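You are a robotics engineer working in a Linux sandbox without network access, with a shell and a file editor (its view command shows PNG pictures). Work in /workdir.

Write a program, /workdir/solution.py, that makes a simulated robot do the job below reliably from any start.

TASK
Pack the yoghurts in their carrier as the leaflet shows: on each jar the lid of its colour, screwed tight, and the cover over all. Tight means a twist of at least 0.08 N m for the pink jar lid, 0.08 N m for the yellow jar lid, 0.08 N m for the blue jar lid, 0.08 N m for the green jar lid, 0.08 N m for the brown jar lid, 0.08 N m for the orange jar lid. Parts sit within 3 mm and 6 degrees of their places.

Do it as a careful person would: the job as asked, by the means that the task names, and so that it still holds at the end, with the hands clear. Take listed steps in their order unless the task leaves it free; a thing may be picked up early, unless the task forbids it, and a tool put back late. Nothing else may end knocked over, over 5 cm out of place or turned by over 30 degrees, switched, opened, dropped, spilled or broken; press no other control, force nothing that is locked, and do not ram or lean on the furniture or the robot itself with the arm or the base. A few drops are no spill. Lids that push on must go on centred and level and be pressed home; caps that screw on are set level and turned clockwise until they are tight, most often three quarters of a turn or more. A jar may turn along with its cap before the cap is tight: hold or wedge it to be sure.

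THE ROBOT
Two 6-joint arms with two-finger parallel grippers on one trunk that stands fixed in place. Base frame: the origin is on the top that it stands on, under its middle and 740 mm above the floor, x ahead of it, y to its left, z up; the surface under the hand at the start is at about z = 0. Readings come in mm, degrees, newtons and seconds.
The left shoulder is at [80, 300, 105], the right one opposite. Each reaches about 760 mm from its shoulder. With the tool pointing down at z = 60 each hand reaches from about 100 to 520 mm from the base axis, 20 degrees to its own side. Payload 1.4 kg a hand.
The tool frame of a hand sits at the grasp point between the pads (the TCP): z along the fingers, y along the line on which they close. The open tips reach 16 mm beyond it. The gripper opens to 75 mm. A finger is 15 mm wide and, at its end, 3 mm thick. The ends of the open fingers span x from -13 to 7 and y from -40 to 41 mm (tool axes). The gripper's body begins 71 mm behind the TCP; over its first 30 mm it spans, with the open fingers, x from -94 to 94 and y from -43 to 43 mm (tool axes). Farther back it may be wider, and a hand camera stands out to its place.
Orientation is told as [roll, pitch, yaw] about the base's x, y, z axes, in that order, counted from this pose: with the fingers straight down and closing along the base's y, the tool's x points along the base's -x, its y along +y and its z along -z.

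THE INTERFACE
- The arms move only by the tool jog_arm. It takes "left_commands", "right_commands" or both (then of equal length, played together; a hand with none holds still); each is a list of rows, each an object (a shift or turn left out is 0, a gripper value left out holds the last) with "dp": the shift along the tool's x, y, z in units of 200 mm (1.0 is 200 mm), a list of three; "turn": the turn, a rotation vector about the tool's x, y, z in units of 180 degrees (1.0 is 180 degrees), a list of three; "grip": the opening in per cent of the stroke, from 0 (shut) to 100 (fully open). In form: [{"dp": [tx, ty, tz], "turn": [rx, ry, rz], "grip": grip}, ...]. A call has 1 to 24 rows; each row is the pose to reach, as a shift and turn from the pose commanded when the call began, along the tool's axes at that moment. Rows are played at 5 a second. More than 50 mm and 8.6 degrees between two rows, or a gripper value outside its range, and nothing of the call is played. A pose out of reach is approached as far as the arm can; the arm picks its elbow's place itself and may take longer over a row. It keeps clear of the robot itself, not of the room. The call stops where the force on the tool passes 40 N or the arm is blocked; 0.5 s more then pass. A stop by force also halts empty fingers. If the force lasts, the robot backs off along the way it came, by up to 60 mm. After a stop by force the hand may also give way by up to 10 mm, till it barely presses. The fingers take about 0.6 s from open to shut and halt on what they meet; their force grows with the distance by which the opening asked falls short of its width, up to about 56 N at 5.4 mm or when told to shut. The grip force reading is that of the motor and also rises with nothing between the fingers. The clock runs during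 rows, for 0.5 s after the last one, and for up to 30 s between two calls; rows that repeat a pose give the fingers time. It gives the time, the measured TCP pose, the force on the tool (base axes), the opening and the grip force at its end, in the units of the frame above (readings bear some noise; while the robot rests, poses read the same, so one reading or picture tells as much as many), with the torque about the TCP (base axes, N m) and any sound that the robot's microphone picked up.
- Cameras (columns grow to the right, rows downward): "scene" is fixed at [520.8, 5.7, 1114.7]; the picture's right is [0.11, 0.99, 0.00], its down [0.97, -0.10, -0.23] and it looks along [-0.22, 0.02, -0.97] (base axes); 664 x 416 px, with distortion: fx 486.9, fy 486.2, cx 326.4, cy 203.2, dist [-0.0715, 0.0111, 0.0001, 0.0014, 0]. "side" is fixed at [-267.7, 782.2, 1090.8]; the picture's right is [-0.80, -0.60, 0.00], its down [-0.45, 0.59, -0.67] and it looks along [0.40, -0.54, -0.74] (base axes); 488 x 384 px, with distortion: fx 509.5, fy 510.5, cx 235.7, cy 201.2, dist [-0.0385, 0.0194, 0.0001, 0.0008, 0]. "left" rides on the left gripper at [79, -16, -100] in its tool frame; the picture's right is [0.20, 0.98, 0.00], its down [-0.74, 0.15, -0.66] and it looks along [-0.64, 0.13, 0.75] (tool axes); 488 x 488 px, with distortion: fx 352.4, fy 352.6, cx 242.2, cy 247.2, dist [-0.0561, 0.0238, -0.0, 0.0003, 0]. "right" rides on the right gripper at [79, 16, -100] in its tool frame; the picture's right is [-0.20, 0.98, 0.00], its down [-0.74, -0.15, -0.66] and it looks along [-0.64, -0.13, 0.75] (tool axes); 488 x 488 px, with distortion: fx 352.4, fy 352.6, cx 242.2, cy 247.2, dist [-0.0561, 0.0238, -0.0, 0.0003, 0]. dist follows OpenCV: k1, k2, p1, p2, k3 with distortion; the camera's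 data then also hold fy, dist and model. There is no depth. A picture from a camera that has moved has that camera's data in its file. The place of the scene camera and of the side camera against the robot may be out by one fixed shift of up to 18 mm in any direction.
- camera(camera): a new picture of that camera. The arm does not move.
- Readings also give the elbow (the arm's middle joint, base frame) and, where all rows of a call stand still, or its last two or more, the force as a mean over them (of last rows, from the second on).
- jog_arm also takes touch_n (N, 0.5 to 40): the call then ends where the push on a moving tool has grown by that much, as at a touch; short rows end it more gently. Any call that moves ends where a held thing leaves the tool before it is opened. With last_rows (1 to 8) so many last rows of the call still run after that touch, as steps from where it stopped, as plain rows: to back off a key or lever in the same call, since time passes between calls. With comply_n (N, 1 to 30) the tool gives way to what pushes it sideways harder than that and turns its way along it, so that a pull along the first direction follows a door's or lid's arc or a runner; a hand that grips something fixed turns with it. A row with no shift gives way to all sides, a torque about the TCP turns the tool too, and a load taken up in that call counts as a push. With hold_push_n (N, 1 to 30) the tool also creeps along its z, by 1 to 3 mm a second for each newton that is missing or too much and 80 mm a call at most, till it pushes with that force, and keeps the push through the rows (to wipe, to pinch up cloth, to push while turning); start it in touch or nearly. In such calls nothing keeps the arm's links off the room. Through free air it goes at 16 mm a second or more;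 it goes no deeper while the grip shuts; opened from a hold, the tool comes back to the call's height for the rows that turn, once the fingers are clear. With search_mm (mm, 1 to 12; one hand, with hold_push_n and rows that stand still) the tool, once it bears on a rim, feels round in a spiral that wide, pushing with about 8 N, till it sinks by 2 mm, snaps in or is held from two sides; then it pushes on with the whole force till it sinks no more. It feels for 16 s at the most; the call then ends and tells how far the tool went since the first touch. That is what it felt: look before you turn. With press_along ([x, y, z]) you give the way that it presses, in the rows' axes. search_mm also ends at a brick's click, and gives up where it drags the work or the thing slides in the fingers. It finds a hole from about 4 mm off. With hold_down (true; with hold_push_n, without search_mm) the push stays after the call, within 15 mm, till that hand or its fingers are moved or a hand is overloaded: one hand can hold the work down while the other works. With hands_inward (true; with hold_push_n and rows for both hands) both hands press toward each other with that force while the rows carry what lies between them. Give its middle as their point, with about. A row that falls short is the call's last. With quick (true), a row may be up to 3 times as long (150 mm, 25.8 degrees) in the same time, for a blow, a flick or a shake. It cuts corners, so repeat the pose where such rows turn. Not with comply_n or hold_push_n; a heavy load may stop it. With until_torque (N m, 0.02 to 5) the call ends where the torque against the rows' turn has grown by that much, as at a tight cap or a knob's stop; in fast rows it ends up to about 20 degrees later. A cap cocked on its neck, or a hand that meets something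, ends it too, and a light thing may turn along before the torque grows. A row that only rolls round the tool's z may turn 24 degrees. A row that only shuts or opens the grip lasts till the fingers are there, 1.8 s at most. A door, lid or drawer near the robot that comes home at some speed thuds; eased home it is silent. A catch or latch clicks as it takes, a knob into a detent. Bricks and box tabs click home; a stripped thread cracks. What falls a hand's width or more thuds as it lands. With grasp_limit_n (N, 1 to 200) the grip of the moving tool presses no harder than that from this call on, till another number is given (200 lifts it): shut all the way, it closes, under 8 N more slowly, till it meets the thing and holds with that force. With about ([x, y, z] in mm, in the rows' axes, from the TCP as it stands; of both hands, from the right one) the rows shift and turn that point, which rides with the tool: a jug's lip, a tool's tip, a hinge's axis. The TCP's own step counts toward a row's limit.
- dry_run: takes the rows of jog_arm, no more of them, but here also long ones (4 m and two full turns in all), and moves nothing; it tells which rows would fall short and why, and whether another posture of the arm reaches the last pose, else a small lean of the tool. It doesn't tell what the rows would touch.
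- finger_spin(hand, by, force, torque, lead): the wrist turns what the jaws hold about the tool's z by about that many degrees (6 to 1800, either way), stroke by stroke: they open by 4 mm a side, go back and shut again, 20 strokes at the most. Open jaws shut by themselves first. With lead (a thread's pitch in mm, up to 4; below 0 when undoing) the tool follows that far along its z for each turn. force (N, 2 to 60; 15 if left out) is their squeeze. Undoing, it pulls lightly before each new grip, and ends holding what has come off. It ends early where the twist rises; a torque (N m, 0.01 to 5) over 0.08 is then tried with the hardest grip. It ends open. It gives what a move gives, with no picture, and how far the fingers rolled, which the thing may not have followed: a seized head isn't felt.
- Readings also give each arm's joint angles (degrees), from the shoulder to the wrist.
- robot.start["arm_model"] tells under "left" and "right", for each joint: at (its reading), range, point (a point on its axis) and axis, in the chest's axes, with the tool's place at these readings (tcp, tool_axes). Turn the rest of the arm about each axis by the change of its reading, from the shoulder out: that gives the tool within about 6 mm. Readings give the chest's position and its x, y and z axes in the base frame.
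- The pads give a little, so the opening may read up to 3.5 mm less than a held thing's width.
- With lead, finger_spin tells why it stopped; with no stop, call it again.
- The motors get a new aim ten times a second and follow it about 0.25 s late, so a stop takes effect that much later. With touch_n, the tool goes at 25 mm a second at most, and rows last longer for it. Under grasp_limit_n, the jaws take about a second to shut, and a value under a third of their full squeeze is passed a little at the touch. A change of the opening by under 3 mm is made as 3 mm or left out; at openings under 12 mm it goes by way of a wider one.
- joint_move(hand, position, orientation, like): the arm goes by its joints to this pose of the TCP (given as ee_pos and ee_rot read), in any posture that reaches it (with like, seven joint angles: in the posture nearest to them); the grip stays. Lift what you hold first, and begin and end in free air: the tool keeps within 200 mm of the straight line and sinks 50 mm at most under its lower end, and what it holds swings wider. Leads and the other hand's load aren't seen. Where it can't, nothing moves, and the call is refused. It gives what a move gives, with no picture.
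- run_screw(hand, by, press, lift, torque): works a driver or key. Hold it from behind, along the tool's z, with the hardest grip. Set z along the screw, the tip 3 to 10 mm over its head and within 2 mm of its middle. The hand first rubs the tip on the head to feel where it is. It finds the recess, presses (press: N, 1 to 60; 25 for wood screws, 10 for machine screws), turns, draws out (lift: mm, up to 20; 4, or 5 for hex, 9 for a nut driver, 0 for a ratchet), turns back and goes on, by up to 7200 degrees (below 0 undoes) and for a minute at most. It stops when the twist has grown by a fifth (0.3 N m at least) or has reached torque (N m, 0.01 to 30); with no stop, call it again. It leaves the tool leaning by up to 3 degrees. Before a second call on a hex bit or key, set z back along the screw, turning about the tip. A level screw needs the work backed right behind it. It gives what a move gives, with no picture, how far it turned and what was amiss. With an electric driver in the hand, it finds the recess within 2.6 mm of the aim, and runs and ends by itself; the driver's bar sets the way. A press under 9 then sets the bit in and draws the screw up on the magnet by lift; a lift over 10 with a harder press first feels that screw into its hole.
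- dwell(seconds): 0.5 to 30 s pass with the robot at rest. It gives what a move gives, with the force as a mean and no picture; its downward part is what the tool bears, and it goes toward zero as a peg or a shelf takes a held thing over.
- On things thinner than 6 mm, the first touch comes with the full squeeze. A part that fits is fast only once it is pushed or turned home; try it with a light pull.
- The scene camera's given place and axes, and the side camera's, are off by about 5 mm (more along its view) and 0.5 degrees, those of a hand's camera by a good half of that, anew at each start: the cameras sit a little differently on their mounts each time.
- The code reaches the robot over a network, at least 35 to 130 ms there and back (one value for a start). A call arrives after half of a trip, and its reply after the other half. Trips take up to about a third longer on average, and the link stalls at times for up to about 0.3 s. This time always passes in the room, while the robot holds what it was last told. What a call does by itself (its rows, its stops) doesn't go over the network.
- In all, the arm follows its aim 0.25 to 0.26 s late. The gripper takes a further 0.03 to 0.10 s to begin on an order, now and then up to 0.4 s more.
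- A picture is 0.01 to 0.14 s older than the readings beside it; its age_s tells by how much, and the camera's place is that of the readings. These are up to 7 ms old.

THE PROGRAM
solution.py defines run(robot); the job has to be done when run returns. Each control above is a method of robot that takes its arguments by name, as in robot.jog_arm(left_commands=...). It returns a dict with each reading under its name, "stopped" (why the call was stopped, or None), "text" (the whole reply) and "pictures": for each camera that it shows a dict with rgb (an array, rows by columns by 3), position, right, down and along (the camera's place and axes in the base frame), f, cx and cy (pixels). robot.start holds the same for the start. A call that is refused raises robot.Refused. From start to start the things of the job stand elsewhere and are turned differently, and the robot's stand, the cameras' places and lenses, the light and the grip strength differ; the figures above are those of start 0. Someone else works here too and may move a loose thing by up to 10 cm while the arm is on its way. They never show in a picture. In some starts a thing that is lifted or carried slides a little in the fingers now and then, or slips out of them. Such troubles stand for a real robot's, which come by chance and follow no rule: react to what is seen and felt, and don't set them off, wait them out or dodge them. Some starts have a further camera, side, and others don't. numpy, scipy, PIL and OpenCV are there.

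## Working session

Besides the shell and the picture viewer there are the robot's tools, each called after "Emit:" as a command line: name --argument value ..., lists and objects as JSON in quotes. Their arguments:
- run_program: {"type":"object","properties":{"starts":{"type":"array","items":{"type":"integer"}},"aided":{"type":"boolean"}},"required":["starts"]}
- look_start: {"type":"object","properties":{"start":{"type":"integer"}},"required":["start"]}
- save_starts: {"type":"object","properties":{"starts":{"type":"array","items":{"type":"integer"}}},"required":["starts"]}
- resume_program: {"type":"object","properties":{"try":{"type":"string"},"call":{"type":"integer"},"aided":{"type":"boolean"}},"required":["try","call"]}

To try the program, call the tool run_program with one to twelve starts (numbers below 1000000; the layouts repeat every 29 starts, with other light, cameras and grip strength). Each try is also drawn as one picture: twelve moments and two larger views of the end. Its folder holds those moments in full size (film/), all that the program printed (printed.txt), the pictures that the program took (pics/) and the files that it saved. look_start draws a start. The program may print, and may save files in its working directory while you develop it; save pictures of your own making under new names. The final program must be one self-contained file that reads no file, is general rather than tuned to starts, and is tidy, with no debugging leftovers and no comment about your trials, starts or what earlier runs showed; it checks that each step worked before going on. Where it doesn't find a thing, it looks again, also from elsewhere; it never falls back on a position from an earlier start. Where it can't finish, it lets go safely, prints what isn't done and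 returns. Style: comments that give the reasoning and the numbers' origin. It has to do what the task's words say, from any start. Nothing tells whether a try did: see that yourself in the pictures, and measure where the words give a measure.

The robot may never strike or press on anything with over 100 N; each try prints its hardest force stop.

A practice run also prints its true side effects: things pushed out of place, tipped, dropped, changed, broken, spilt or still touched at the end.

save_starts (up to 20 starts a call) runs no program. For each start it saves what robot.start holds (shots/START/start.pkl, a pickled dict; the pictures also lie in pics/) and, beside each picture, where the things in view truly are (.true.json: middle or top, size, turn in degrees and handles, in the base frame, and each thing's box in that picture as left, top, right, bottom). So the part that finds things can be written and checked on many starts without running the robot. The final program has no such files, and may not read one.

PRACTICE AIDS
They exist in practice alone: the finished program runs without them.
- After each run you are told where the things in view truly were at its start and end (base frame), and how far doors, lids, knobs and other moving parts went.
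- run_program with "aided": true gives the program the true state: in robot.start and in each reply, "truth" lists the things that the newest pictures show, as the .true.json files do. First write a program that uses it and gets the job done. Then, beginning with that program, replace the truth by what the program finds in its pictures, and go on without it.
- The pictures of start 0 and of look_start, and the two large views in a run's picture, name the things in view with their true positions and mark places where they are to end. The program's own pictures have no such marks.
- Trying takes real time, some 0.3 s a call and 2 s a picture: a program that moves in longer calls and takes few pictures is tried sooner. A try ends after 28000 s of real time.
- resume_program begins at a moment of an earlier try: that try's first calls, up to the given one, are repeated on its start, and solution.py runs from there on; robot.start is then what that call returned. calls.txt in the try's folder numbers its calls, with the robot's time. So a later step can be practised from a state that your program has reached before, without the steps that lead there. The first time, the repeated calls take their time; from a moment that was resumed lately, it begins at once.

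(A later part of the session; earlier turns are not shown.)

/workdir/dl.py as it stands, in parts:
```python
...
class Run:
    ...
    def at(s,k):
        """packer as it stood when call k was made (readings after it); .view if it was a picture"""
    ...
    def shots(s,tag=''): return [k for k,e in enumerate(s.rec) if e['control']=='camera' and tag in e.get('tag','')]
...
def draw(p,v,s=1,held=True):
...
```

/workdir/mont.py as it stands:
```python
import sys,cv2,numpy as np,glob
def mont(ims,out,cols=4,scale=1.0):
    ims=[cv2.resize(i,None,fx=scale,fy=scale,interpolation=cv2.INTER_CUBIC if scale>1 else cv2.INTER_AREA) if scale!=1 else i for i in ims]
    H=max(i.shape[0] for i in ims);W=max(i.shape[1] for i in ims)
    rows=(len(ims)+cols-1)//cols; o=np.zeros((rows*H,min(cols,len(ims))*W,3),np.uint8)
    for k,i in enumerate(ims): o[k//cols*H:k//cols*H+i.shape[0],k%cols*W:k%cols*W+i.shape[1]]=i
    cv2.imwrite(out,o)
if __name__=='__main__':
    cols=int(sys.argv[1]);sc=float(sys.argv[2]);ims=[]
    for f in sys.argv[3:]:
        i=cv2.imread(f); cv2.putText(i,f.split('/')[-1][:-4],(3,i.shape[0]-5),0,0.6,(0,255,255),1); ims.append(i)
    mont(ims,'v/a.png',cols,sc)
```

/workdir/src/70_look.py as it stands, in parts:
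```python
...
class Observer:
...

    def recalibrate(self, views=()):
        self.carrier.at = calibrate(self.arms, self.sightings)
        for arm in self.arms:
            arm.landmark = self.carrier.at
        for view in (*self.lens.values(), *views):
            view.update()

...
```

View /workdir/m240.png

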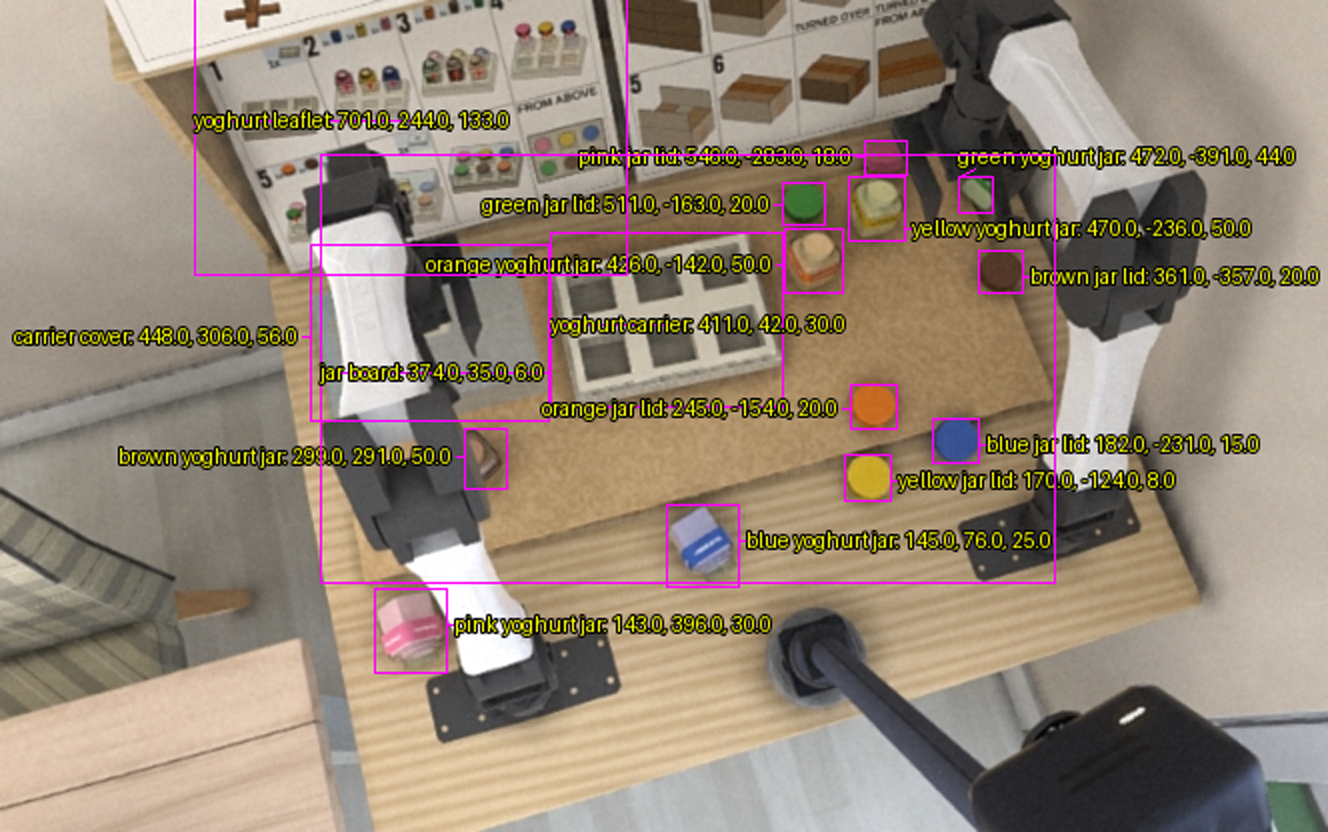

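```bash
cd /workdir && cat > x1.py <<'EOF'
from dl import *
ims=[]
for d in '017_start25','024_start98','024_start92','022_start46':
    r=Run(d); ks=r.shots('calibrate')
    for k in [ks[j] for j in (1,4,8,11)]:
        q=list(r.rec[k]['pics'].values())[0]; im=np.ascontiguousarray(cv2.imdecode(q['rgb'],1)[...,::-1])[:330]
        cv2.putText(im,d[4:],(3,18),0,.6,(0,255,255),2); ims.append(im)
mont(ims,'m241.png',4)
EOF
python3 x1.py
```

```text
Traceback (most recent call last):
  File "/workdir/x1.py", line 4, in <module>
    r=Run(d); ks=r.shots('calibrate')
  File "/workdir/dl.py", line 18, in __init__
    s.dir=d if '/' in d else glob.glob('/workdir/runs/'+d)[0]; s.rec=load_rec(s.dir+'/rec.pkl')
                                                                     ~~~~~~~~^^^^^^^^^^^^^^^^^^
  File "/workdir/dl.py", line 11, in load_rec
    with open(f,'rb') as h:
         ~~~~^^^^^^^^
FileNotFoundError: [Errno 2] No such file or directory: '/workdir/runs/017_start25/rec.pkl'
```

View /workdir/m241.png

```text
The path /workdir/m241.png does not exist. Please provide a valid path.
```

```bash
cd /workdir && ls runs/*/rec.pkl | tr '\n' ' '; ls runs/017_start25 runs/016_start25 runs/012_start25| head -30; df -h /workdir | tail -1
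```

```text
runs/011_start15/rec.pkl runs/011_start19/rec.pkl runs/011_start23/rec.pkl runs/012_start11/rec.pkl runs/012_start13/rec.pkl runs/012_start14/rec.pkl runs/012_start17/rec.pkl runs/012_start22/rec.pkl runs/012_start25/rec.pkl runs/012_start27/rec.pkl runs/012_start9/rec.pkl runs/013_start0/rec.pkl runs/013_start12/rec.pkl runs/013_start6/rec.pkl runs/015_start1/rec.pkl runs/015_start10/rec.pkl runs/015_start11/rec.pkl runs/015_start13/rec.pkl runs/015_start14/rec.pkl runs/015_start2/rec.pkl runs/015_start4/rec.pkl runs/015_start7/rec.pkl runs/015_start8/rec.pkl runs/015_start9/rec.pkl runs/016_start11/rec.pkl runs/016_start14/rec.pkl runs/016_start15/rec.pkl runs/016_start19/rec.pkl runs/016_start2/rec.pkl runs/016_start25/rec.pkl runs/016_start28/rec.pkl runs/016_start4/rec.pkl runs/019_start11/rec.pkl runs/019_start17/rec.pkl runs/019_start2/rec.pkl runs/019_start23/rec.pkl runs/019_start27/rec.pkl runs/019_start28/rec.pkl runs/019_start3/rec.pkl runs/019_start5/rec.pkl runs/020_start11/rec.pkl runs/021_start16/rec.pkl runs/021_start29/rec.pkl runs/021_start30/rec.pkl runs/021_start35/rec.pkl runs/021_start36/rec.pkl runs/021_start37/rec.pkl runs/021_start38/rec.pkl runs/021_start39/rec.pkl runs/021_start41/rec.pkl runs/022_start42/rec.pkl runs/022_start46/rec.pkl runs/022_start47/rec.pkl runs/022_start49/rec.pkl runs/022_start50/rec.pkl runs/022_start51/rec.pkl runs/022_start52/rec.pkl runs/022_start53/rec.pkl runs/022_start55/rec.pkl runs/022_start65/rec.pkl runs/024_start100/rec.pkl runs/024_start101/rec.pkl runs/024_start106/rec.pkl runs/024_start109/rec.pkl runs/024_start115/rec.pkl runs/024_start89/rec.pkl runs/024_start90/rec.pkl runs/024_start91/rec.pkl runs/024_start92/rec.pkl runs/024_start98/rec.pkl runs/012_start25:
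cal.pkl
calls.txt
film
film.png
log.txt
pics
printed.txt
rec.pkl
solution.py

runs/016_start25:
calls.txt
film
film.png
log.txt
pics
printed.txt
rec.pkl
solution.py

runs/017_start25:
pics
/dev/vda        252G   12G   70G  14% /
```

```bash
cd /workdir && sed -i 's/017_start25/016_start25/' x1.py && python3 x1.py
```

```text
(no output)
```

View /workdir/m241.png

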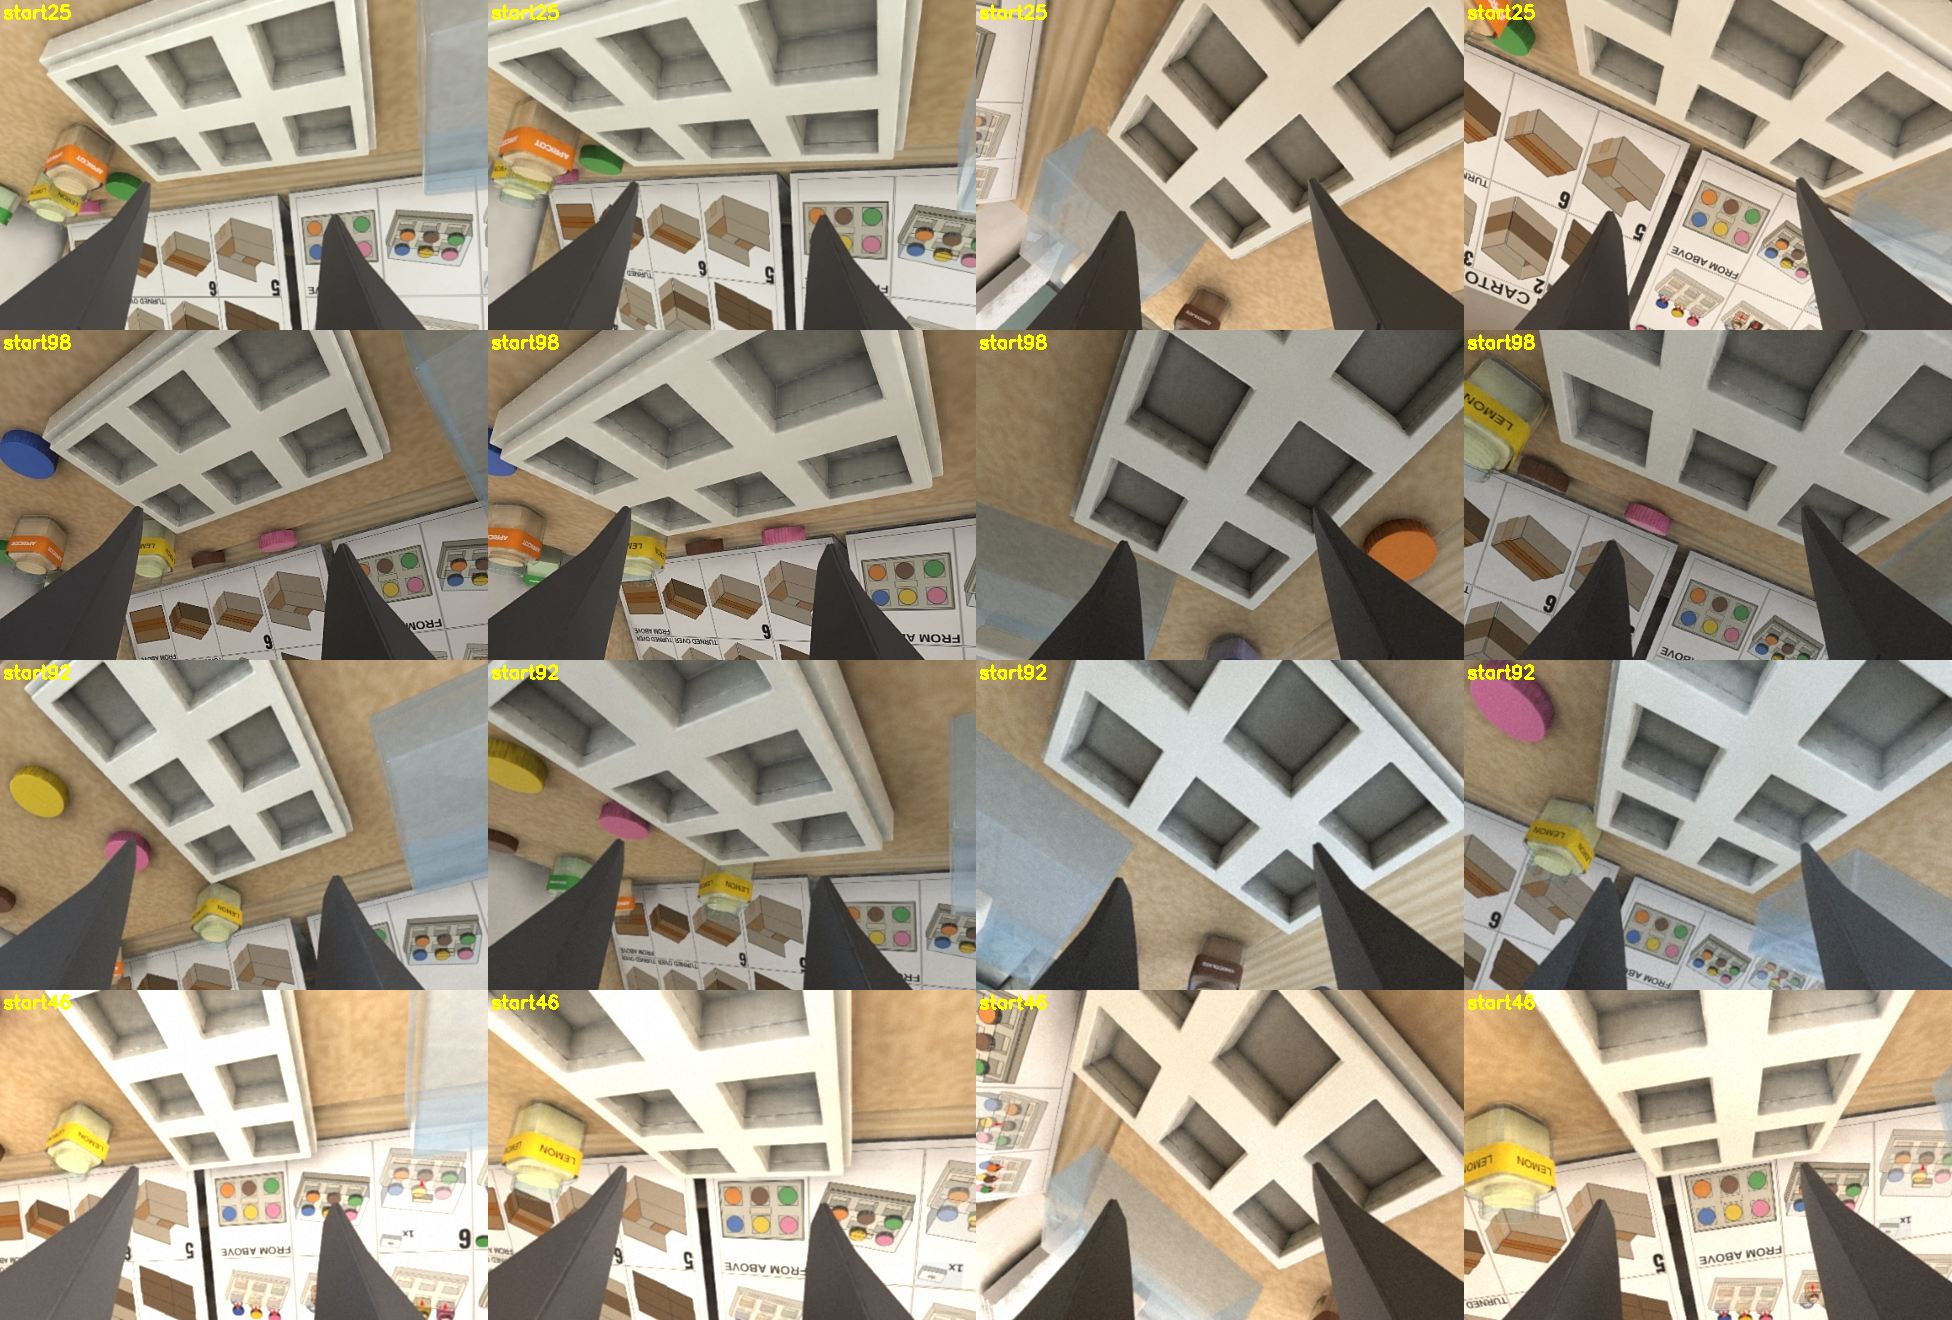

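```bash
cd /workdir && awk -F'[][]' -v a=68 -v b=300 '$2>=a && $2<=b' runs/024_start100/log.txt | cut -c1-220; awk -F'[][]' -v a=440 -v b=520 '$2>=a && $2<=b' runs/024_start100/log.txt | cut -c1-220
```

```text
[68] find ['cover', 'pink jar', 'yellow jar']
[68] survey -> 
[68] pack ==== pink jar real 512 cpu 104 mem 298
[72] locate -> 2 views blue jar [236. 423.  52.] tilt 1 err [-2.  0.  2.] truetilt 0
[77] locate -> 2 views green jar [ 480. -356.   47.] tilt 0 err [-4.  1. -3.] truetilt 0
[83] locate -> 2 views pink jar [134.  53.  29.] tilt 89 err [-2.  2.  4.] truetilt 90
[84] take left pitch 105 h 4 askew 0
[94] take -> w 49.6 pitch 106 h 4 grip [-4.4  0.2 -1. ] pink jar [142.  47.  77.] tilt 92 err [-2.  1.  6.] truetilt 90
[94] set_down [252.5 232.5  37. ] tilt 90
[106] locate -> 2 views pink jar [254. 232.  40.] tilt 90 err [-3.  1.  3.] truetilt 90
[107] take left pitch 45 h 16 askew 0
[109] the pink jar is not where it was
[114] locate -> 2 views pink jar [252. 232.  41.] tilt 90 err [-5.  1.  4.] truetilt 90
[119] locate -> 2 views pink jar [255. 232.  41.] tilt 90 err [-2.  1.  4.] truetilt 90
[120] take left pitch 45 h 16 askew 0
[122] the pink jar is not where it was
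[127] locate -> 2 views pink jar [253. 232.  40.] tilt 89 err [-4.  1.  3.] truetilt 90
[132] locate -> 2 views pink jar [253. 232.  39.] tilt 90 err [-4.  1.  2.] truetilt 90
[133] take left pitch 45 h 16 askew 0
[143] track_held -> not seen
[143] take -> w 49.6 pitch 45 h 16 grip [-10.7   0.   12.5] pink jar [232. 260.  73.] tilt 88 err [-3.  2.  1.] truetilt 88
[146] track_held -> not seen
[146] look_at_work -> off seat [ -8.8 -20.5  82.7] tilt 4.4 yaw 0.7 grip [-10.7   0.   12.5] pitch 45 h 16 | true off seat [-11.  -21.   80.5] yaw 0 tilt 5
[151] track_held -> not seen
[151] look_at_work -> off seat [ 1.1 -0.1 42.1] tilt 0.2 yaw 0.2 grip [-10.7   0.   12.5] pitch 45 h 16 | true off seat [-1.  -1.  36.5] yaw 0 tilt 0
[152] sink -> at [ 1.5 -0.9 19.8] tilt 0.2 yaw -0.2 F [-0.3, 0.6, -1.5]
[154] track_held -> not seen
[154] look_at_work -> off seat [2.9 0.9 7.1] tilt 0.9 yaw -0.3 grip [-10.7   0.   12.5] pitch 45 h 16 | true off seat [0.  1.  0.5] yaw -1 tilt 1
[154] the pink jar sticks in its pocket
[158] track_held -> not seen
[158] look_at_work -> off seat [ -6.2 -24.4  91.1] tilt 4.3 yaw -0.3 grip [-10.7   0.   12.5] pitch 45 h 16 | true off seat [ -8.  -24.   85.5] yaw -1 tilt 4
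[163] track_held -> not seen
[163] look_at_work -> off seat [-0.1  0.2 41.5] tilt 0.3 yaw -0.0 grip [-10.7   0.   12.5] pitch 45 h 16 | true off seat [-3.   0.  35.5] yaw 0 tilt 0
[164] sink -> at [ 1.8 -0.5 19. ] tilt 0.8 yaw 0.2 F [-0.5, 1.1, -1.0]
[166] track_held -> not seen
[166] look_at_work -> off seat [2.5 1.4 7.4] tilt 1.3 yaw 0.2 grip [-10.7   0.   12.5] pitch 45 h 16 | true off seat [0.  1.  0.5] yaw 0 tilt 2
[166] the pink jar sticks in its pocket
[170] track_held -> not seen
[170] look_at_work -> off seat [ -5.  -23.4  90. ] tilt 4.4 yaw 0.2 grip [-10.7   0.   12.5] pitch 45 h 16 | true off seat [ -8.  -24.   83.5] yaw 0 tilt 4
[175] track_held -> not seen
[175] look_at_work -> off seat [-1.3 -0.4 41. ] tilt 0.1 yaw 0.1 grip [-10.7   0.   12.5] pitch 45 h 16 | true off seat [-4.  -1.  34.5] yaw 0 tilt 0
[176] sink -> at [ 0.9 -0.1 19.9] tilt 0.4 yaw 0.1 F [-0.3, -0.6, -1.3]
[178] track_held -> not seen
[178] look_at_work -> off seat [2.6 1.4 7.2] tilt 1.4 yaw 0.0 grip [-10.7   0.   12.5] pitch 45 h 16 | true off seat [0.  1.  0.5] yaw 0 tilt 2
[178] the pink jar sticks in its pocket
[180] set_down [315.  232.5  37. ] tilt 90
[182] track_held -> not seen
[192] locate -> 2 views pink jar [321. 235.  39.] tilt 89 err [-4.  0.  2.] truetilt 90
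[193] take left pitch 45 h 16 askew 0
[195] the pink jar is not where it was
[200] locate -> 2 views pink jar [321. 236.  39.] tilt 89 err [-4.  1.  2.] truetilt 90
[205] locate -> 2 views pink jar [321. 235.  39.] tilt 90 err [-4. -0.  2.] truetilt 90
[206] take left pitch 45 h 16 askew 0
[210] the pink jar is not where it was
[215] locate -> 2 views pink jar [321. 236.  40.] tilt 90 err [-4.  1.  3.] truetilt 90
[220] locate -> 2 views pink jar [322. 234.  40.] tilt 90 err [-3. -1.  3.] truetilt 90
[221] take left pitch 45 h 16 askew 0
[232] track_held -> not seen
[232] take -> w 49.6 pitch 45 h 17 grip [-12.2   0.   11.6] pink jar [292. 220.  72.] tilt 88 err [-2. -1.  4.] truetilt 88
[234] track_held -> not seen
[234] look_at_work -> off seat [ -3.4 -28.2  95.2] tilt 5.4 yaw -0.4 grip [-12.2   0.   11.6] pitch 45 h 17 | true off seat [ -4.  -28.   87.5] yaw 0 tilt 5
[239] track_held -> not seen
[239] look_at_work -> off seat [ 0.2  2.5 40.9] tilt 0.5 yaw 0.3 grip [-12.2   0.   11.6] pitch 45 h 17 | true off seat [-1.   2.  32.5] yaw 0 tilt 1
[240] sink -> at [-0.1 -0.7 16.8] tilt 0.3 yaw 0.1 F [-0.2, 0.1, -2.2]
[242] track_held -> not seen
[242] look_at_work -> off seat [0.2 0.9 8.9] tilt 1.1 yaw 0.1 grip [-12.2   0.   11.6] pitch 45 h 17 | true off seat [0.  0.  0.5] yaw 0 tilt 2
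[242] the pink jar sticks in its pocket
[246] track_held -> not seen
[246] look_at_work -> off seat [ -6.1 -22.8  92.2] tilt 4.8 yaw 0.2 grip [-12.2   0.   11.6] pitch 45 h 17 | true off seat [ -7.  -23.   84.5] yaw 0 tilt 4
[250] track_held -> not seen
[250] look_at_work -> off seat [-0.3 -0.2 41. ] tilt 0.4 yaw 0.1 grip [-12.2   0.   11.6] pitch 45 h 17 | true off seat [-1.  -1.  33.5] yaw 0 tilt 1
[251] sink -> at [ 0.4 -0.7 17.3] tilt 0.4 yaw -0.2 F [2.7, 0.0, -2.1]
[253] track_held -> not seen
[253] look_at_work -> off seat [1.  1.2 8.7] tilt 1.1 yaw 0.0 grip [-12.2   0.   11.6] pitch 45 h 17 | true off seat [0.  0.  0.5] yaw 0 tilt 2
[253] the pink jar sticks in its pocket
[257] track_held -> not seen
[257] look_at_work -> off seat [ -6.7 -23.3  90.9] tilt 4.7 yaw 0.3 grip [-12.2   0.   11.6] pitch 45 h 17 | true off seat [ -7.  -24.   82.5] yaw 0 tilt 4
[261] track_held -> not seen
[261] look_at_work -> off seat [ 1.9 -0.8 40.8] tilt 0.4 yaw -0.3 grip [-12.2   0.   11.6] pitch 45 h 17 | true off seat [ 1.  -2.  32.5] yaw 0 tilt 0
[262] sink -> at [-0.7  0.4 17.5] tilt 0.4 yaw 0.2 F [4.0, -0.8, -1.8]
[264] track_held -> not seen
[264] look_at_work -> off seat [0.7 1.3 8.5] tilt 1.0 yaw 0.2 grip [-12.2   0.   11.6] pitch 45 h 17 | true off seat [0.  0.  0.5] yaw 0 tilt 2
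[264] the pink jar sticks in its pocket
[266] set_down [377.5 220.   37. ] tilt 90
[269] track_held -> not seen
[280] locate -> 2 views pink jar [393. 217.  40.] tilt 95 err [-1.  0.  3.] truetilt 90
[280] take left pitch 45 h 16 askew 0
[282] the pink jar is not where it was
[283] pack -> False true off seat [-115.    -8.   -18.5] yaw -14 tilt 90
[283] pack ==== yellow jar real 976 cpu 149 mem 298
[287] locate -> 2 views pink jar [390. 218.  38.] tilt 89 err [-4.  1.  1.] truetilt 90
[290] locate -> 1 views yellow jar [ 522. -233.   48.] tilt 1 err [-3. -5. -2.] truetilt 0
[290] take right pitch -15 h 16 askew 0
[300] take -> w 49.6 pitch -15 h 17 grip [ 3.6  0.5 16.6] yellow jar [ 509. -228.   84.] tilt 3 err [-2. -1. -3.] truetilt 2
   cover [453. 354.  49.] tilt 2 err [-1.  2. -7.] truetilt 0
   pink lid [512. -67.  19.] tilt 0 err [-4.  1. -1.] truetilt 0
[441] locate -> 1 views orange jar [ 441. -236.   47.] tilt 0 err [-5. -3. -3.] truetilt 0
[441] take right pitch -15 h 16 askew 0
[451] take -> w 49.6 pitch -15 h 16 grip [ 0.9  0.4 16.5] orange jar [ 431. -231.   89.] tilt 3 err [-2. -0. -3.] truetilt 2
[453] look_at_work -> off seat [ 24.  -22.5  83.4] tilt 3.9 yaw -0.0 grip [ 2.2  0.4 22.8] pitch -15 h 23 | true off seat [ 24.  -23.   84.5] yaw 0 tilt 5
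[458] look_at_work -> off seat [ 0.2 -0.8 38.9] tilt 0.2 yaw 0.1 grip [ 2.2  0.4 22.6] pitch -15 h 22 | true off seat [ 0.  -1.  39.5] yaw 0 tilt 1
[459] sink -> at [-0.4 -0.7 20. ] tilt 0.2 yaw 0.2 F [0.3, -0.1, -1.4]
[464] pack -> True true off seat [-1.  -0.   0.5] yaw 0 tilt 0
[464] pack ==== pink jar real 1307 cpu 177 mem 298
[469] locate -> 2 views pink jar [390. 216.  38.] tilt 89 err [-4. -1.  1.] truetilt 90
[469] take left pitch 45 h 16 askew 0
[471] the pink jar is not where it was
[476] locate -> 2 views pink jar [390. 219.  39.] tilt 90 err [-4.  2.  2.] truetilt 90
[480] locate -> 2 views pink jar [391. 219.  39.] tilt 90 err [-3.  2.  2.] truetilt 90
[480] take left pitch 45 h 16 askew 0
[491] track_held -> not seen
[491] take -> w 49.6 pitch 45 h 16 grip [-11.8   0.   10.1] pink jar [354. 227.  70.] tilt 87 err [-2. -0.  4.] truetilt 87
[493] track_held -> not seen
[493] look_at_work -> off seat [ -7.1 -15.7  81.4] tilt 3.9 yaw 0.5 grip [-11.8   0.   10.1] pitch 45 h 16 | true off seat [ -6.  -18.   82.5] yaw 0 tilt 4
[498] track_held -> not seen
[498] look_at_work -> off seat [ 0.  -0.  44.6] tilt 0.7 yaw 0.1 grip [-11.8   0.   10.1] pitch 45 h 16 | true off seat [ 1.  -1.  43.5] yaw 0 tilt 1
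[499] sink -> at [-1.  -0.2 16. ] tilt 0.7 yaw 0.5 F [1.0, 0.6, -1.5]
[504] the pink jar is not seen in its pocket
[509] locate -> 2 views pink jar [400. 101.  53.] tilt 1 err [-1. -1. -3.] truetilt 0
[509] pack -> True true off seat [0.  0.  0.5] yaw 0 tilt 0
[509] pack ==== pink lid real 1396 cpu 187 mem 298
[511] locate -> 1 views pink lid [511. -70.  21.] tilt 0 err [-5. -2.  1.] truetilt 0
[511] take left pitch -30 h 12 askew 0
```

```bash
cd /workdir && awk -F'[][]' -v a=70 -v b=175 '$2>=a && $2<=b' runs/024_start91/log.txt | cut -c1-220; cat > x2.py <<'EOF'
from dl import *
ims=[]
for d,ks in (('024_start100',(108,142,150,153)),('024_start91',(96,100,108,111))):
    r=Run(d); sh=r.shots()
    for k in ks:
        k=min(sh,key=lambda j:abs(j-k)); p=r.at(k); ims.append(draw(p,p.view))
mont(ims,'m242.png',4)
EOF
python3 x2.py
```

```text
[70] find ['cover', 'pink jar', 'yellow jar']
[70] survey -> 
[70] pack ==== pink jar real 425 cpu 77 mem 298
[75] locate -> 2 views green jar [ 383. -141.   50.] tilt 0 err [-3. -2. -0.] truetilt 0
[79] locate -> 1 views pink jar [226. 389.  49.] tilt 1 err [-6. -2. -1.] truetilt 0
[80] take left pitch -15 h 16 askew 0
[92] take -> w 49.8 pitch -15 h 15 grip [ 3.5 -0.4 14.7] pink jar [220. 381.  98.] tilt 2 err [-2. -2. -1.] truetilt 1
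[94] look_at_work -> off seat [-12.3 -26.5  94.8] tilt 4.7 yaw 0.0 grip [ 5.5 -0.6 16.7] pitch -20 h 18 | true off seat [-11.  -26.   95.5] yaw 0 tilt 5
[98] look_at_work -> off seat [ 1.1  0.5 39.4] tilt 1.3 yaw 0.2 grip [ 4.9 -0.3 19.2] pitch -21 h 20 | true off seat [ 1.   0.  41.5] yaw 0 tilt 6
[99] sink -> at [-1.8 -1.4 16.4] tilt 0.4 yaw 0.1 F [-1.3, 1.0, -3.3]
[101] look_at_work -> off seat [-2.2  0.2  7.1] tilt 0.4 yaw 0.1 grip [ 5.1 -0.4 18.9] pitch -21 h 19 | true off seat [-3.   0.   9.5] yaw 0 tilt 7
[101] the pink jar sticks in its pocket
[105] look_at_work -> off seat [-13.5 -25.1  91.5] tilt 3.2 yaw -0.1 grip [ 5.  -0.4 18.7] pitch -21 h 19 | true off seat [-13.  -25.   93.5] yaw 0 tilt 9
[109] look_at_work -> off seat [ 0.7 -0.4 40.1] tilt 0.8 yaw -0.0 grip [ 4.8 -0.3 19.6] pitch -21 h 20 | true off seat [ 0.   0.  42.5] yaw 0 tilt 7
[110] sink -> at [ 0.4  0.4 24.3] tilt 0.6 yaw 0.4 F [-1.4, 0.5, 0.7]
[112] look_at_work -> off seat [-0.2 -0.4 23.3] tilt 2.7 yaw 1.0 grip [ 4.8 -0.3 19.7] pitch -21 h 20 | true off seat [-1.   0.  26.5] yaw 1 tilt 10
[112] the pink jar sticks in its pocket
[116] look_at_work -> off seat [-12.7 -25.2  91.7] tilt 3.3 yaw 0.3 grip [ 4.9 -0.4 19. ] pitch -21 h 20 | true off seat [-13.  -25.   93.5] yaw 0 tilt 9
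[121] look_at_work -> off seat [ 0.4 -1.6 40.3] tilt 0.7 yaw -0.3 grip [ 4.8 -0.3 19.6] pitch -21 h 20 | true off seat [ 0.  -2.  42.5] yaw 0 tilt 7
[122] sink -> at [-1.5 -1.1 17.5] tilt 0.8 yaw 0.1 F [-4.6, 2.2, -4.2]
[124] look_at_work -> off seat [-2.4 -0.3  6.5] tilt 0.8 yaw 0.0 grip [ 5.1 -0.4 19.1] pitch -21 h 20 | true off seat [-3.   0.   8.5] yaw 0 tilt 7
[124] the pink jar sticks in its pocket
[126] set_down [265.  370.   49.5] tilt 0
[137] locate -> 1 views pink jar [265. 370.  49.] tilt 0 err [-3. -2. -1.] truetilt 0
[138] take left pitch -15 h 16 askew 0
[149] take -> w 49.8 pitch -15 h 16 grip [ 3.1 -0.4 15.3] pink jar [251. 372.  95.] tilt 2 err [-3. -0. -0.] truetilt 1
[151] look_at_work -> off seat [-13.9 -24.6  96.5] tilt 3.9 yaw 0.1 grip [ 3.2 -0.5 15.1] pitch -15 h 15 | true off seat [-14.  -25.   96.5] yaw 0 tilt 4
[155] look_at_work -> off seat [ 2.1 -1.4 40.8] tilt 0.1 yaw -0.3 grip [ 3.1 -0.3 15.6] pitch -15 h 16 | true off seat [ 2.  -1.  40.5] yaw -1 tilt 0
[156] sink -> at [-0.5  0.9 17.9] tilt 0.1 yaw 0.2 F [0.6, -0.3, -0.6]
[161] pack -> True true off seat [0.  1.  0.5] yaw 0 tilt 0
[161] pack ==== yellow jar real 620 cpu 89 mem 298
[166] locate -> 2 views yellow jar [ 582. -165.   39.] tilt 61 err [-3. -2. -0.] truetilt 60
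[166] take right pitch -105 h 4 askew 0
```

View /workdir/m242.png

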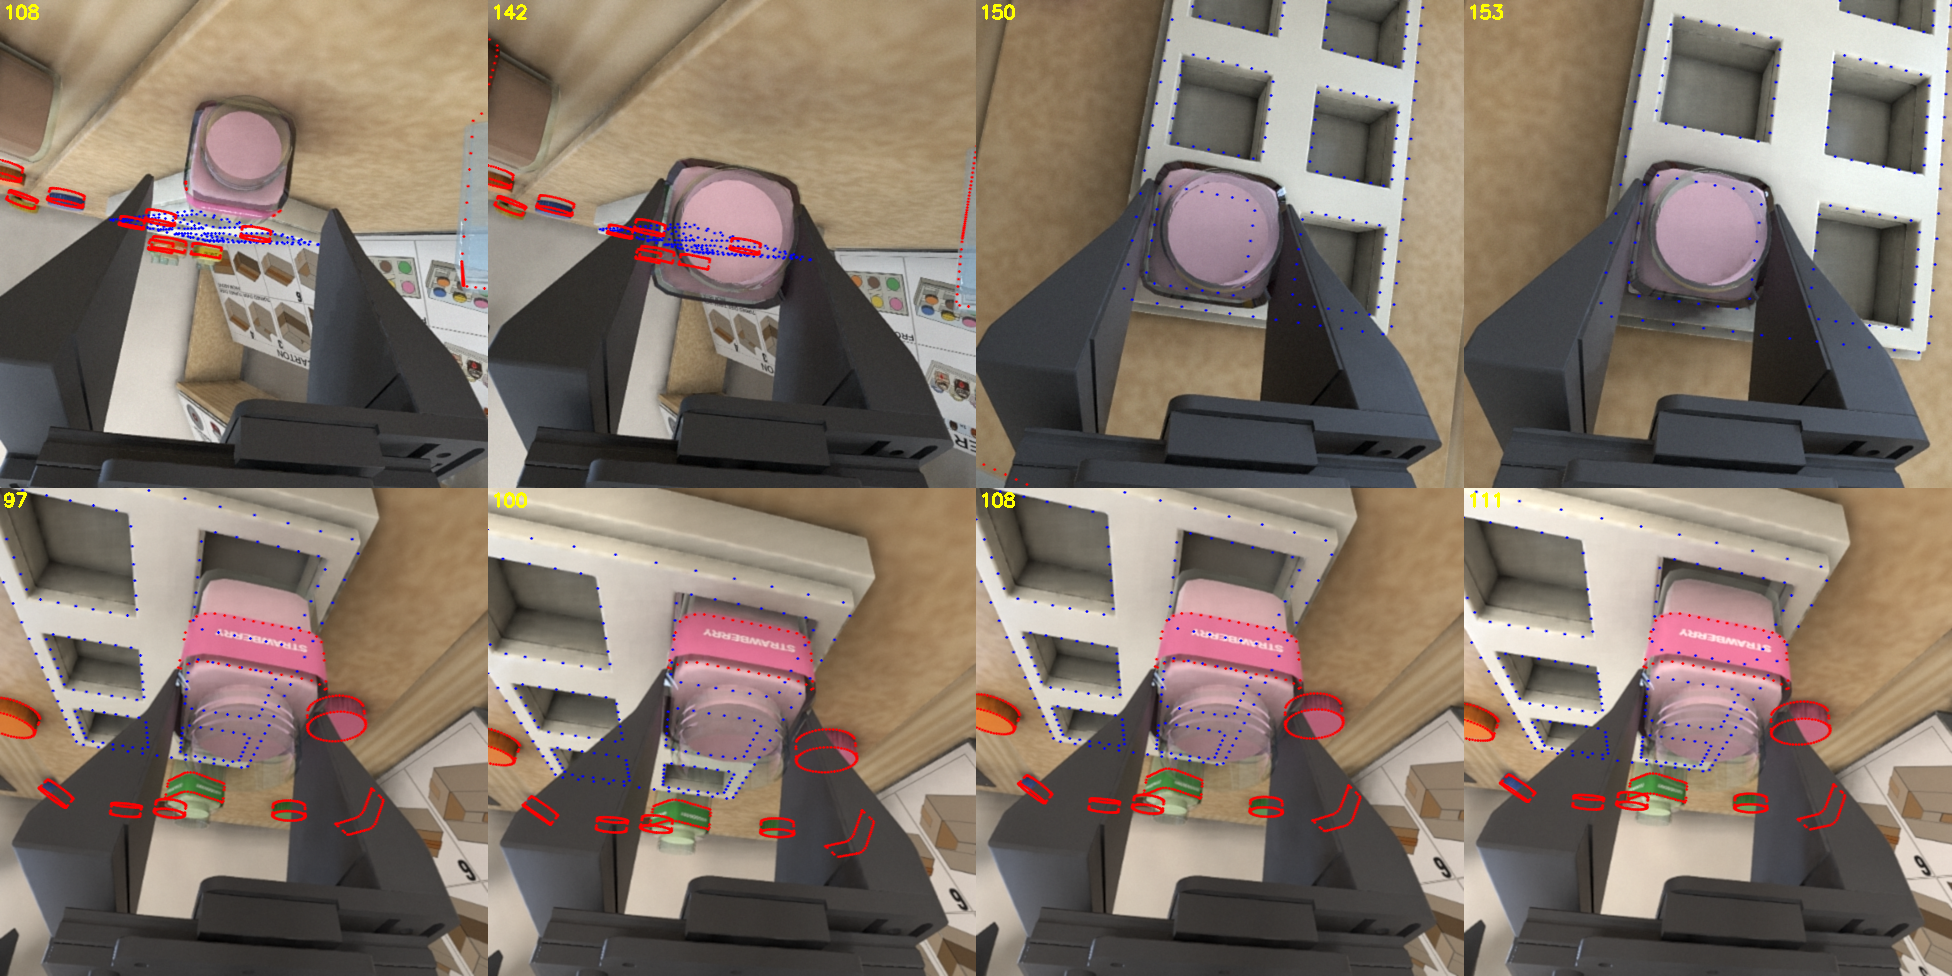

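```bash
cd /workdir && awk -F'[][]' -v a=76 -v b=285 '$2>=a && $2<=b' runs/024_start109/log.txt | cut -c1-200; grep -A15 "survey" runs/024_start109/log.txt | head -16; awk -F'[][]' -v a=370 -v b=530 '$2>=a && $2<=b' runs/024_start109/log.txt | grep -v stroke | cut -c1-200
```

```text
[76] find ['cover', 'pink jar', 'yellow jar']
[76] survey -> 
[76] pack ==== pink jar real 489 cpu 105 mem 307
[80] locate -> 2 views brown jar [280. 317.  47.] tilt 1 err [-3.  1. -3.] truetilt 0
[85] find ['pink jar']
[90] locate -> 2 views pink jar [175. 326.  46.] tilt 19 err [-4. -2.  2.] truetilt 18
[91] take left pitch 15 h 4 askew 12
[94] the cover is not where it was
[99] locate -> 2 views cover [451. 349.  49.] tilt 4 err [ 1. -1. -5.] truetilt 5
[104] find ['pink jar']
[121] locate -> 2 views pink jar [178. 326.  41.] tilt 22 err [-1. -2. -3.] truetilt 18
[128] find ['pink jar']
[141] locate -> 2 views pink jar [178. 326.  41.] tilt 22 err [-1. -2. -3.] truetilt 18
[142] take left pitch 15 h -10 askew 19
[144] the pink jar is not where it was
[151] find ['pink jar']
[163] locate -> 2 views pink jar [180. 326.  42.] tilt 22 err [ 1. -2. -2.] truetilt 18
[169] find ['pink jar']
[181] locate -> 2 views pink jar [179. 328.  42.] tilt 18 err [ 0. -0. -2.] truetilt 18
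[182] take left pitch 15 h 16 askew 12
[194] track_held -> not seen
[194] take -> w 50.4 pitch 15 h 15 grip [-4.8  0.  14.7] pink jar [174. 341.  94.] tilt 11 err [-3. -0.  1.] truetilt 18
[194] set_down [415.  182.5  49.5] tilt 0
[197] track_held -> not seen
[205] locate -> 1 views pink jar [419. 187.  49.] tilt 0 err [-2.  3. -1.] truetilt 0
[205] take left pitch -15 h 16 askew 0
[216] take -> w 49.7 pitch -13 h 16 grip [ 3.5  0.2 16.1] pink jar [409. 175.  90.] tilt 2 err [-2. -1. -1.] truetilt 2
[218] look_at_work -> off seat [-19.5 -24.1  86.1] tilt 2.8 yaw 0.7 grip [ 3.5  0.2 15.8] pitch -13 h 16 | true off seat [-22.  -30.   90.5] yaw 0 tilt 2
[223] look_at_work -> off seat [-0.2  0.4 43. ] tilt 0.4 yaw -0.6 grip [ 3.5  0.2 15.8] pitch -13 h 16 | true off seat [-1.  -8.  44.5] yaw -1 tilt 1
[224] sink -> at [ 1.3  1.4 28.4] tilt 1.8 yaw 0.4 F [-0.2, 1.2, 1.6]
[226] feel_round -> at [ 0.4 -0.  28.3] tilt 1.7 yaw 0.3 F [-0.8, 0.2, 1.8]
[226] the pink jar stands on the rim
[230] look_at_work -> off seat [ -9.8 -20.7  85. ] tilt 2.7 yaw 0.1 grip [ 3.5  0.2 15.8] pitch -13 h 16 | true off seat [-13.  -26.   88.5] yaw 0 tilt 2
[235] look_at_work -> off seat [-1.6 -3.1 31.8] tilt 3.6 yaw -0.1 grip [ 4.6  0.2 22.3] pitch -10 h 23 | true off seat [-3.  -7.  36.5] yaw -1 tilt 2
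[239] look_at_work -> off seat [-0.4 -3.1 43.6] tilt 0.4 yaw -0.1 grip [ 4.6  0.3 22.4] pitch -10 h 23 | true off seat [-1.  -3.  45.5] yaw 0 tilt 1
[243] look_at_work -> off seat [ 1.1 -2.1 45. ] tilt 0.2 yaw -0.0 grip [ 4.6  0.3 22.3] pitch -10 h 23 | true off seat [ 0.  -2.  47.5] yaw 0 tilt 2
[244] sink -> at [-0.1  0.2 16.4] tilt 0.1 yaw 0.3 F [-2.4, 0.1, -3.6]
[249] pack -> True true off seat [-1.  -1.   0.5] yaw 0 tilt 0
[249] pack ==== yellow jar real 858 cpu 141 mem 307
[252] locate -> 1 views yellow jar [ 496. -257.   51.] tilt 0 err [-3.  0.  1.] truetilt 0
[252] take right pitch -45 h 16 askew 0
[263] take -> w 49.7 pitch -45 h 15 grip [ 9.7  0.2 11.8] yellow jar [ 469. -277.   81.] tilt 3 err [-3. -1.  2.] truetilt 2
[265] look_at_work -> off seat [ 18.4 -14.3  92.2] tilt 1.5 yaw 0.1 grip [ 9.7  0.1 12.4] pitch -46 h 16 | true off seat [ 15.  -21.   91.5] yaw -1 tilt 1
[270] look_at_work -> off seat [-0.1 -3.8 42.5] tilt 1.0 yaw -0.2 grip [ 9.8  0.1 12.4] pitch -46 h 16 | true off seat [-2.  -8.  40.5] yaw -1 tilt 1
[274] look_at_work -> off seat [-0.2  0.3 40.8] tilt 0.5 yaw -0.2 grip [ 9.8  0.1 12.5] pitch -46 h 16 | true off seat [-3.  -2.  38.5] yaw -1 tilt 1
[275] sink -> at [-4.6  2.1 31.7] tilt 2.3 yaw 0.6 F [3.6, 0.6, 0.8]
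[277] feel_round -> at [-5.1  2.4 31.8] tilt 2.3 yaw 0.8 F [2.0, -0.3, 1.8]
[277] the yellow jar stands on the rim
[281] look_at_work -> off seat [ 17.7 -20.   91.3] tilt 2.4 yaw 0.5 grip [ 9.8  0.2 11.9] pitch -45 h 15 | true off seat [ 16.  -22.   94.5] yaw 0 tilt 2
[76] survey -> 
   carrier [346. -18.  33.] tilt 2 err [-16.   6.   3.] truetilt 0
   cover [438. 348.  56.] tilt 0 err [-12.  -2.   2.] truetilt 5
   pink jar [180. 326.  40.] tilt 25 err [ 1. -2. -4.] truetilt 18
   yellow jar [ 495. -259.   51.] tilt 0 err [-4. -2.  1.] truetilt 0
   blue jar [155. 175.  35.] tilt 1 err [-2.  0. -3.] truetilt 0
   green jar [ 439. -408.   53.] tilt 0 err [-6. -0.  3.] truetilt 0
   brown jar [281. 319.  47.] tilt 0 err [-2.  3. -3.] truetilt 0 doubted
   orange jar [578. -66.  33.] tilt 76 err [-4. -0.  1.] truetilt 77
   pink lid [ 555. -338.   16.] tilt 17 err [-4. -3.  1.] truetilt 18
   yellow lid [ 264. -436.   21.] tilt 20 err [-6.  0.  5.] truetilt 21
   blue lid [ 189. -316.   21.] tilt 22 err [-3.  2.  5.] truetilt 22
   green lid [ 397. -232.   21.] tilt 1 err [-4. -1.  1.] truetilt 0
   brown lid [ 351. -430.   22.] tilt 28 err [-4.  0.  4.] truetilt 27
   orange lid [215.  35.  19.] tilt 1 err [-4. -0. -1.] truetilt 0
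[76] pack ==== pink jar real 489 cpu 105 mem 307
   cover [438. 348.  56.] tilt 0 err [-12.  -2.   2.] truetilt 5
[373] pack -> True true off seat [-1.  -1.   0.5] yaw 0 tilt 0
[373] pack ==== orange jar real 1122 cpu 156 mem 307
[378] locate -> 2 views orange jar [581. -65.  35.] tilt 78 err [-1.  1.  3.] truetilt 78
[378] take right pitch 105 h -12 askew 15
[387] the right hand met something on its way
[392] locate -> 2 views orange jar [581. -68.  34.] tilt 78 err [-1. -1.  2.] truetilt 78
[392] take right pitch -90 h 4 askew 30
[402] take -> w 60.7 pitch -90 h 3 grip [ 2.8  0.3 12.3] orange jar [571. -73.  68.] tilt 79 err [21.  9. 24.] truetilt 81
[402] set_down [ 277.5 -242.5   37. ] tilt 90
[415] locate -> 2 views orange jar [ 290. -239.   41.] tilt 89 err [-3. -0.  4.] truetilt 90
[415] take right pitch -60 h 16 askew 0
[426] take -> w 49.7 pitch -60 h 16 grip [14.3  0.1  7.6] orange jar [ 286. -261.   82.] tilt 88 err [-3. -1.  4.] truetilt 89
[429] look_at_work -> off seat [ 12.1 -23.   90.2] tilt 3.5 yaw -0.7 grip [13.7  0.2  7.6] pitch -59 h 16 | true off seat [ 13.  -25.   89.5] yaw -1 tilt 4
[434] look_at_work -> off seat [-0.1 -3.8 43. ] tilt 0.1 yaw -0.2 grip [13.6  0.2  7.5] pitch -58 h 16 | true off seat [ 0.  -5.  41.5] yaw 0 tilt 2
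[438] look_at_work -> off seat [-3.  -1.5 41.3] tilt 0.5 yaw -0.5 grip [13.7  0.2  7.7] pitch -59 h 16 | true off seat [-1.  -3.  40.5] yaw 0 tilt 2
[442] look_at_work -> off seat [-0.3  0.1 42.5] tilt 0.2 yaw 0.5 grip [13.7  0.2  7.5] pitch -59 h 16 | true off seat [ 2.  -2.  42.5] yaw 1 tilt 2
[443] sink -> at [-1.9  0.9 18.4] tilt 0.7 yaw 0.5 F [-1.9, 0.4, -2.4]
[445] look_at_work -> off seat [-1.5  1.4 -0.9] tilt 0.9 yaw 0.2 grip [20.3  0.2 11.2] pitch -61 h 23 | true off seat [-1.  -0.   0.5] yaw 0 tilt 0
[449] pack -> True true off seat [-1.  -0.   0.5] yaw 0 tilt 0
[449] pack ==== pink lid real 1283 cpu 176 mem 307
[451] locate -> 1 views pink lid [ 554. -338.   20.] tilt 17 err [-5. -3.  5.] truetilt 18
[451] take right pitch -40 h 11 askew 0
[455] the pink lid is not where it was
[459] !! stopped stopped in row 8 (right hand): the arm was blocked; the commanded pose is now the measured one
[459] the right arm was stopped: stopped in row 8 (right hand): the arm was blocked; the commanded pose is now the measured one
[462] find ['pink lid']
[470] locate -> 1 views pink lid [ 554. -337.   20.] tilt 19 err [-5. -2.  5.] truetilt 18
[472] locate -> 1 views pink lid [ 555. -338.   19.] tilt 17 err [-4. -3.  4.] truetilt 18
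[472] take right pitch -40 h 11 askew 0
[483] take -> w 47.2 pitch -40 h 12 grip [-3.7  0.7 19.2] pink lid [ 551. -337.   65.] tilt 18 err [10. -1.  8.] truetilt 18
[485] look_at_work -> off seat [ 4.7 -2.6 41.5] tilt 1.3 yaw 14.4 grip [-4.3  0.2 20. ] pitch -40 h 13 | true off seat [ 8. -5. 42.] yaw -10 tilt 1
[490] look_at_work -> off seat [-0.7 -1.8 25.3] tilt 0.9 yaw 15.3 grip [-4.5  0.2 20.1] pitch -39 h 13 | true off seat [ 1. -3. 27.] yaw -9 tilt 1
[491] sink -> at [-2.5 -0.6  3.6] tilt 0.8 yaw 15.3 F [-1.2, -0.6, 0.8]
[515] the pink lid is not in the hand
```

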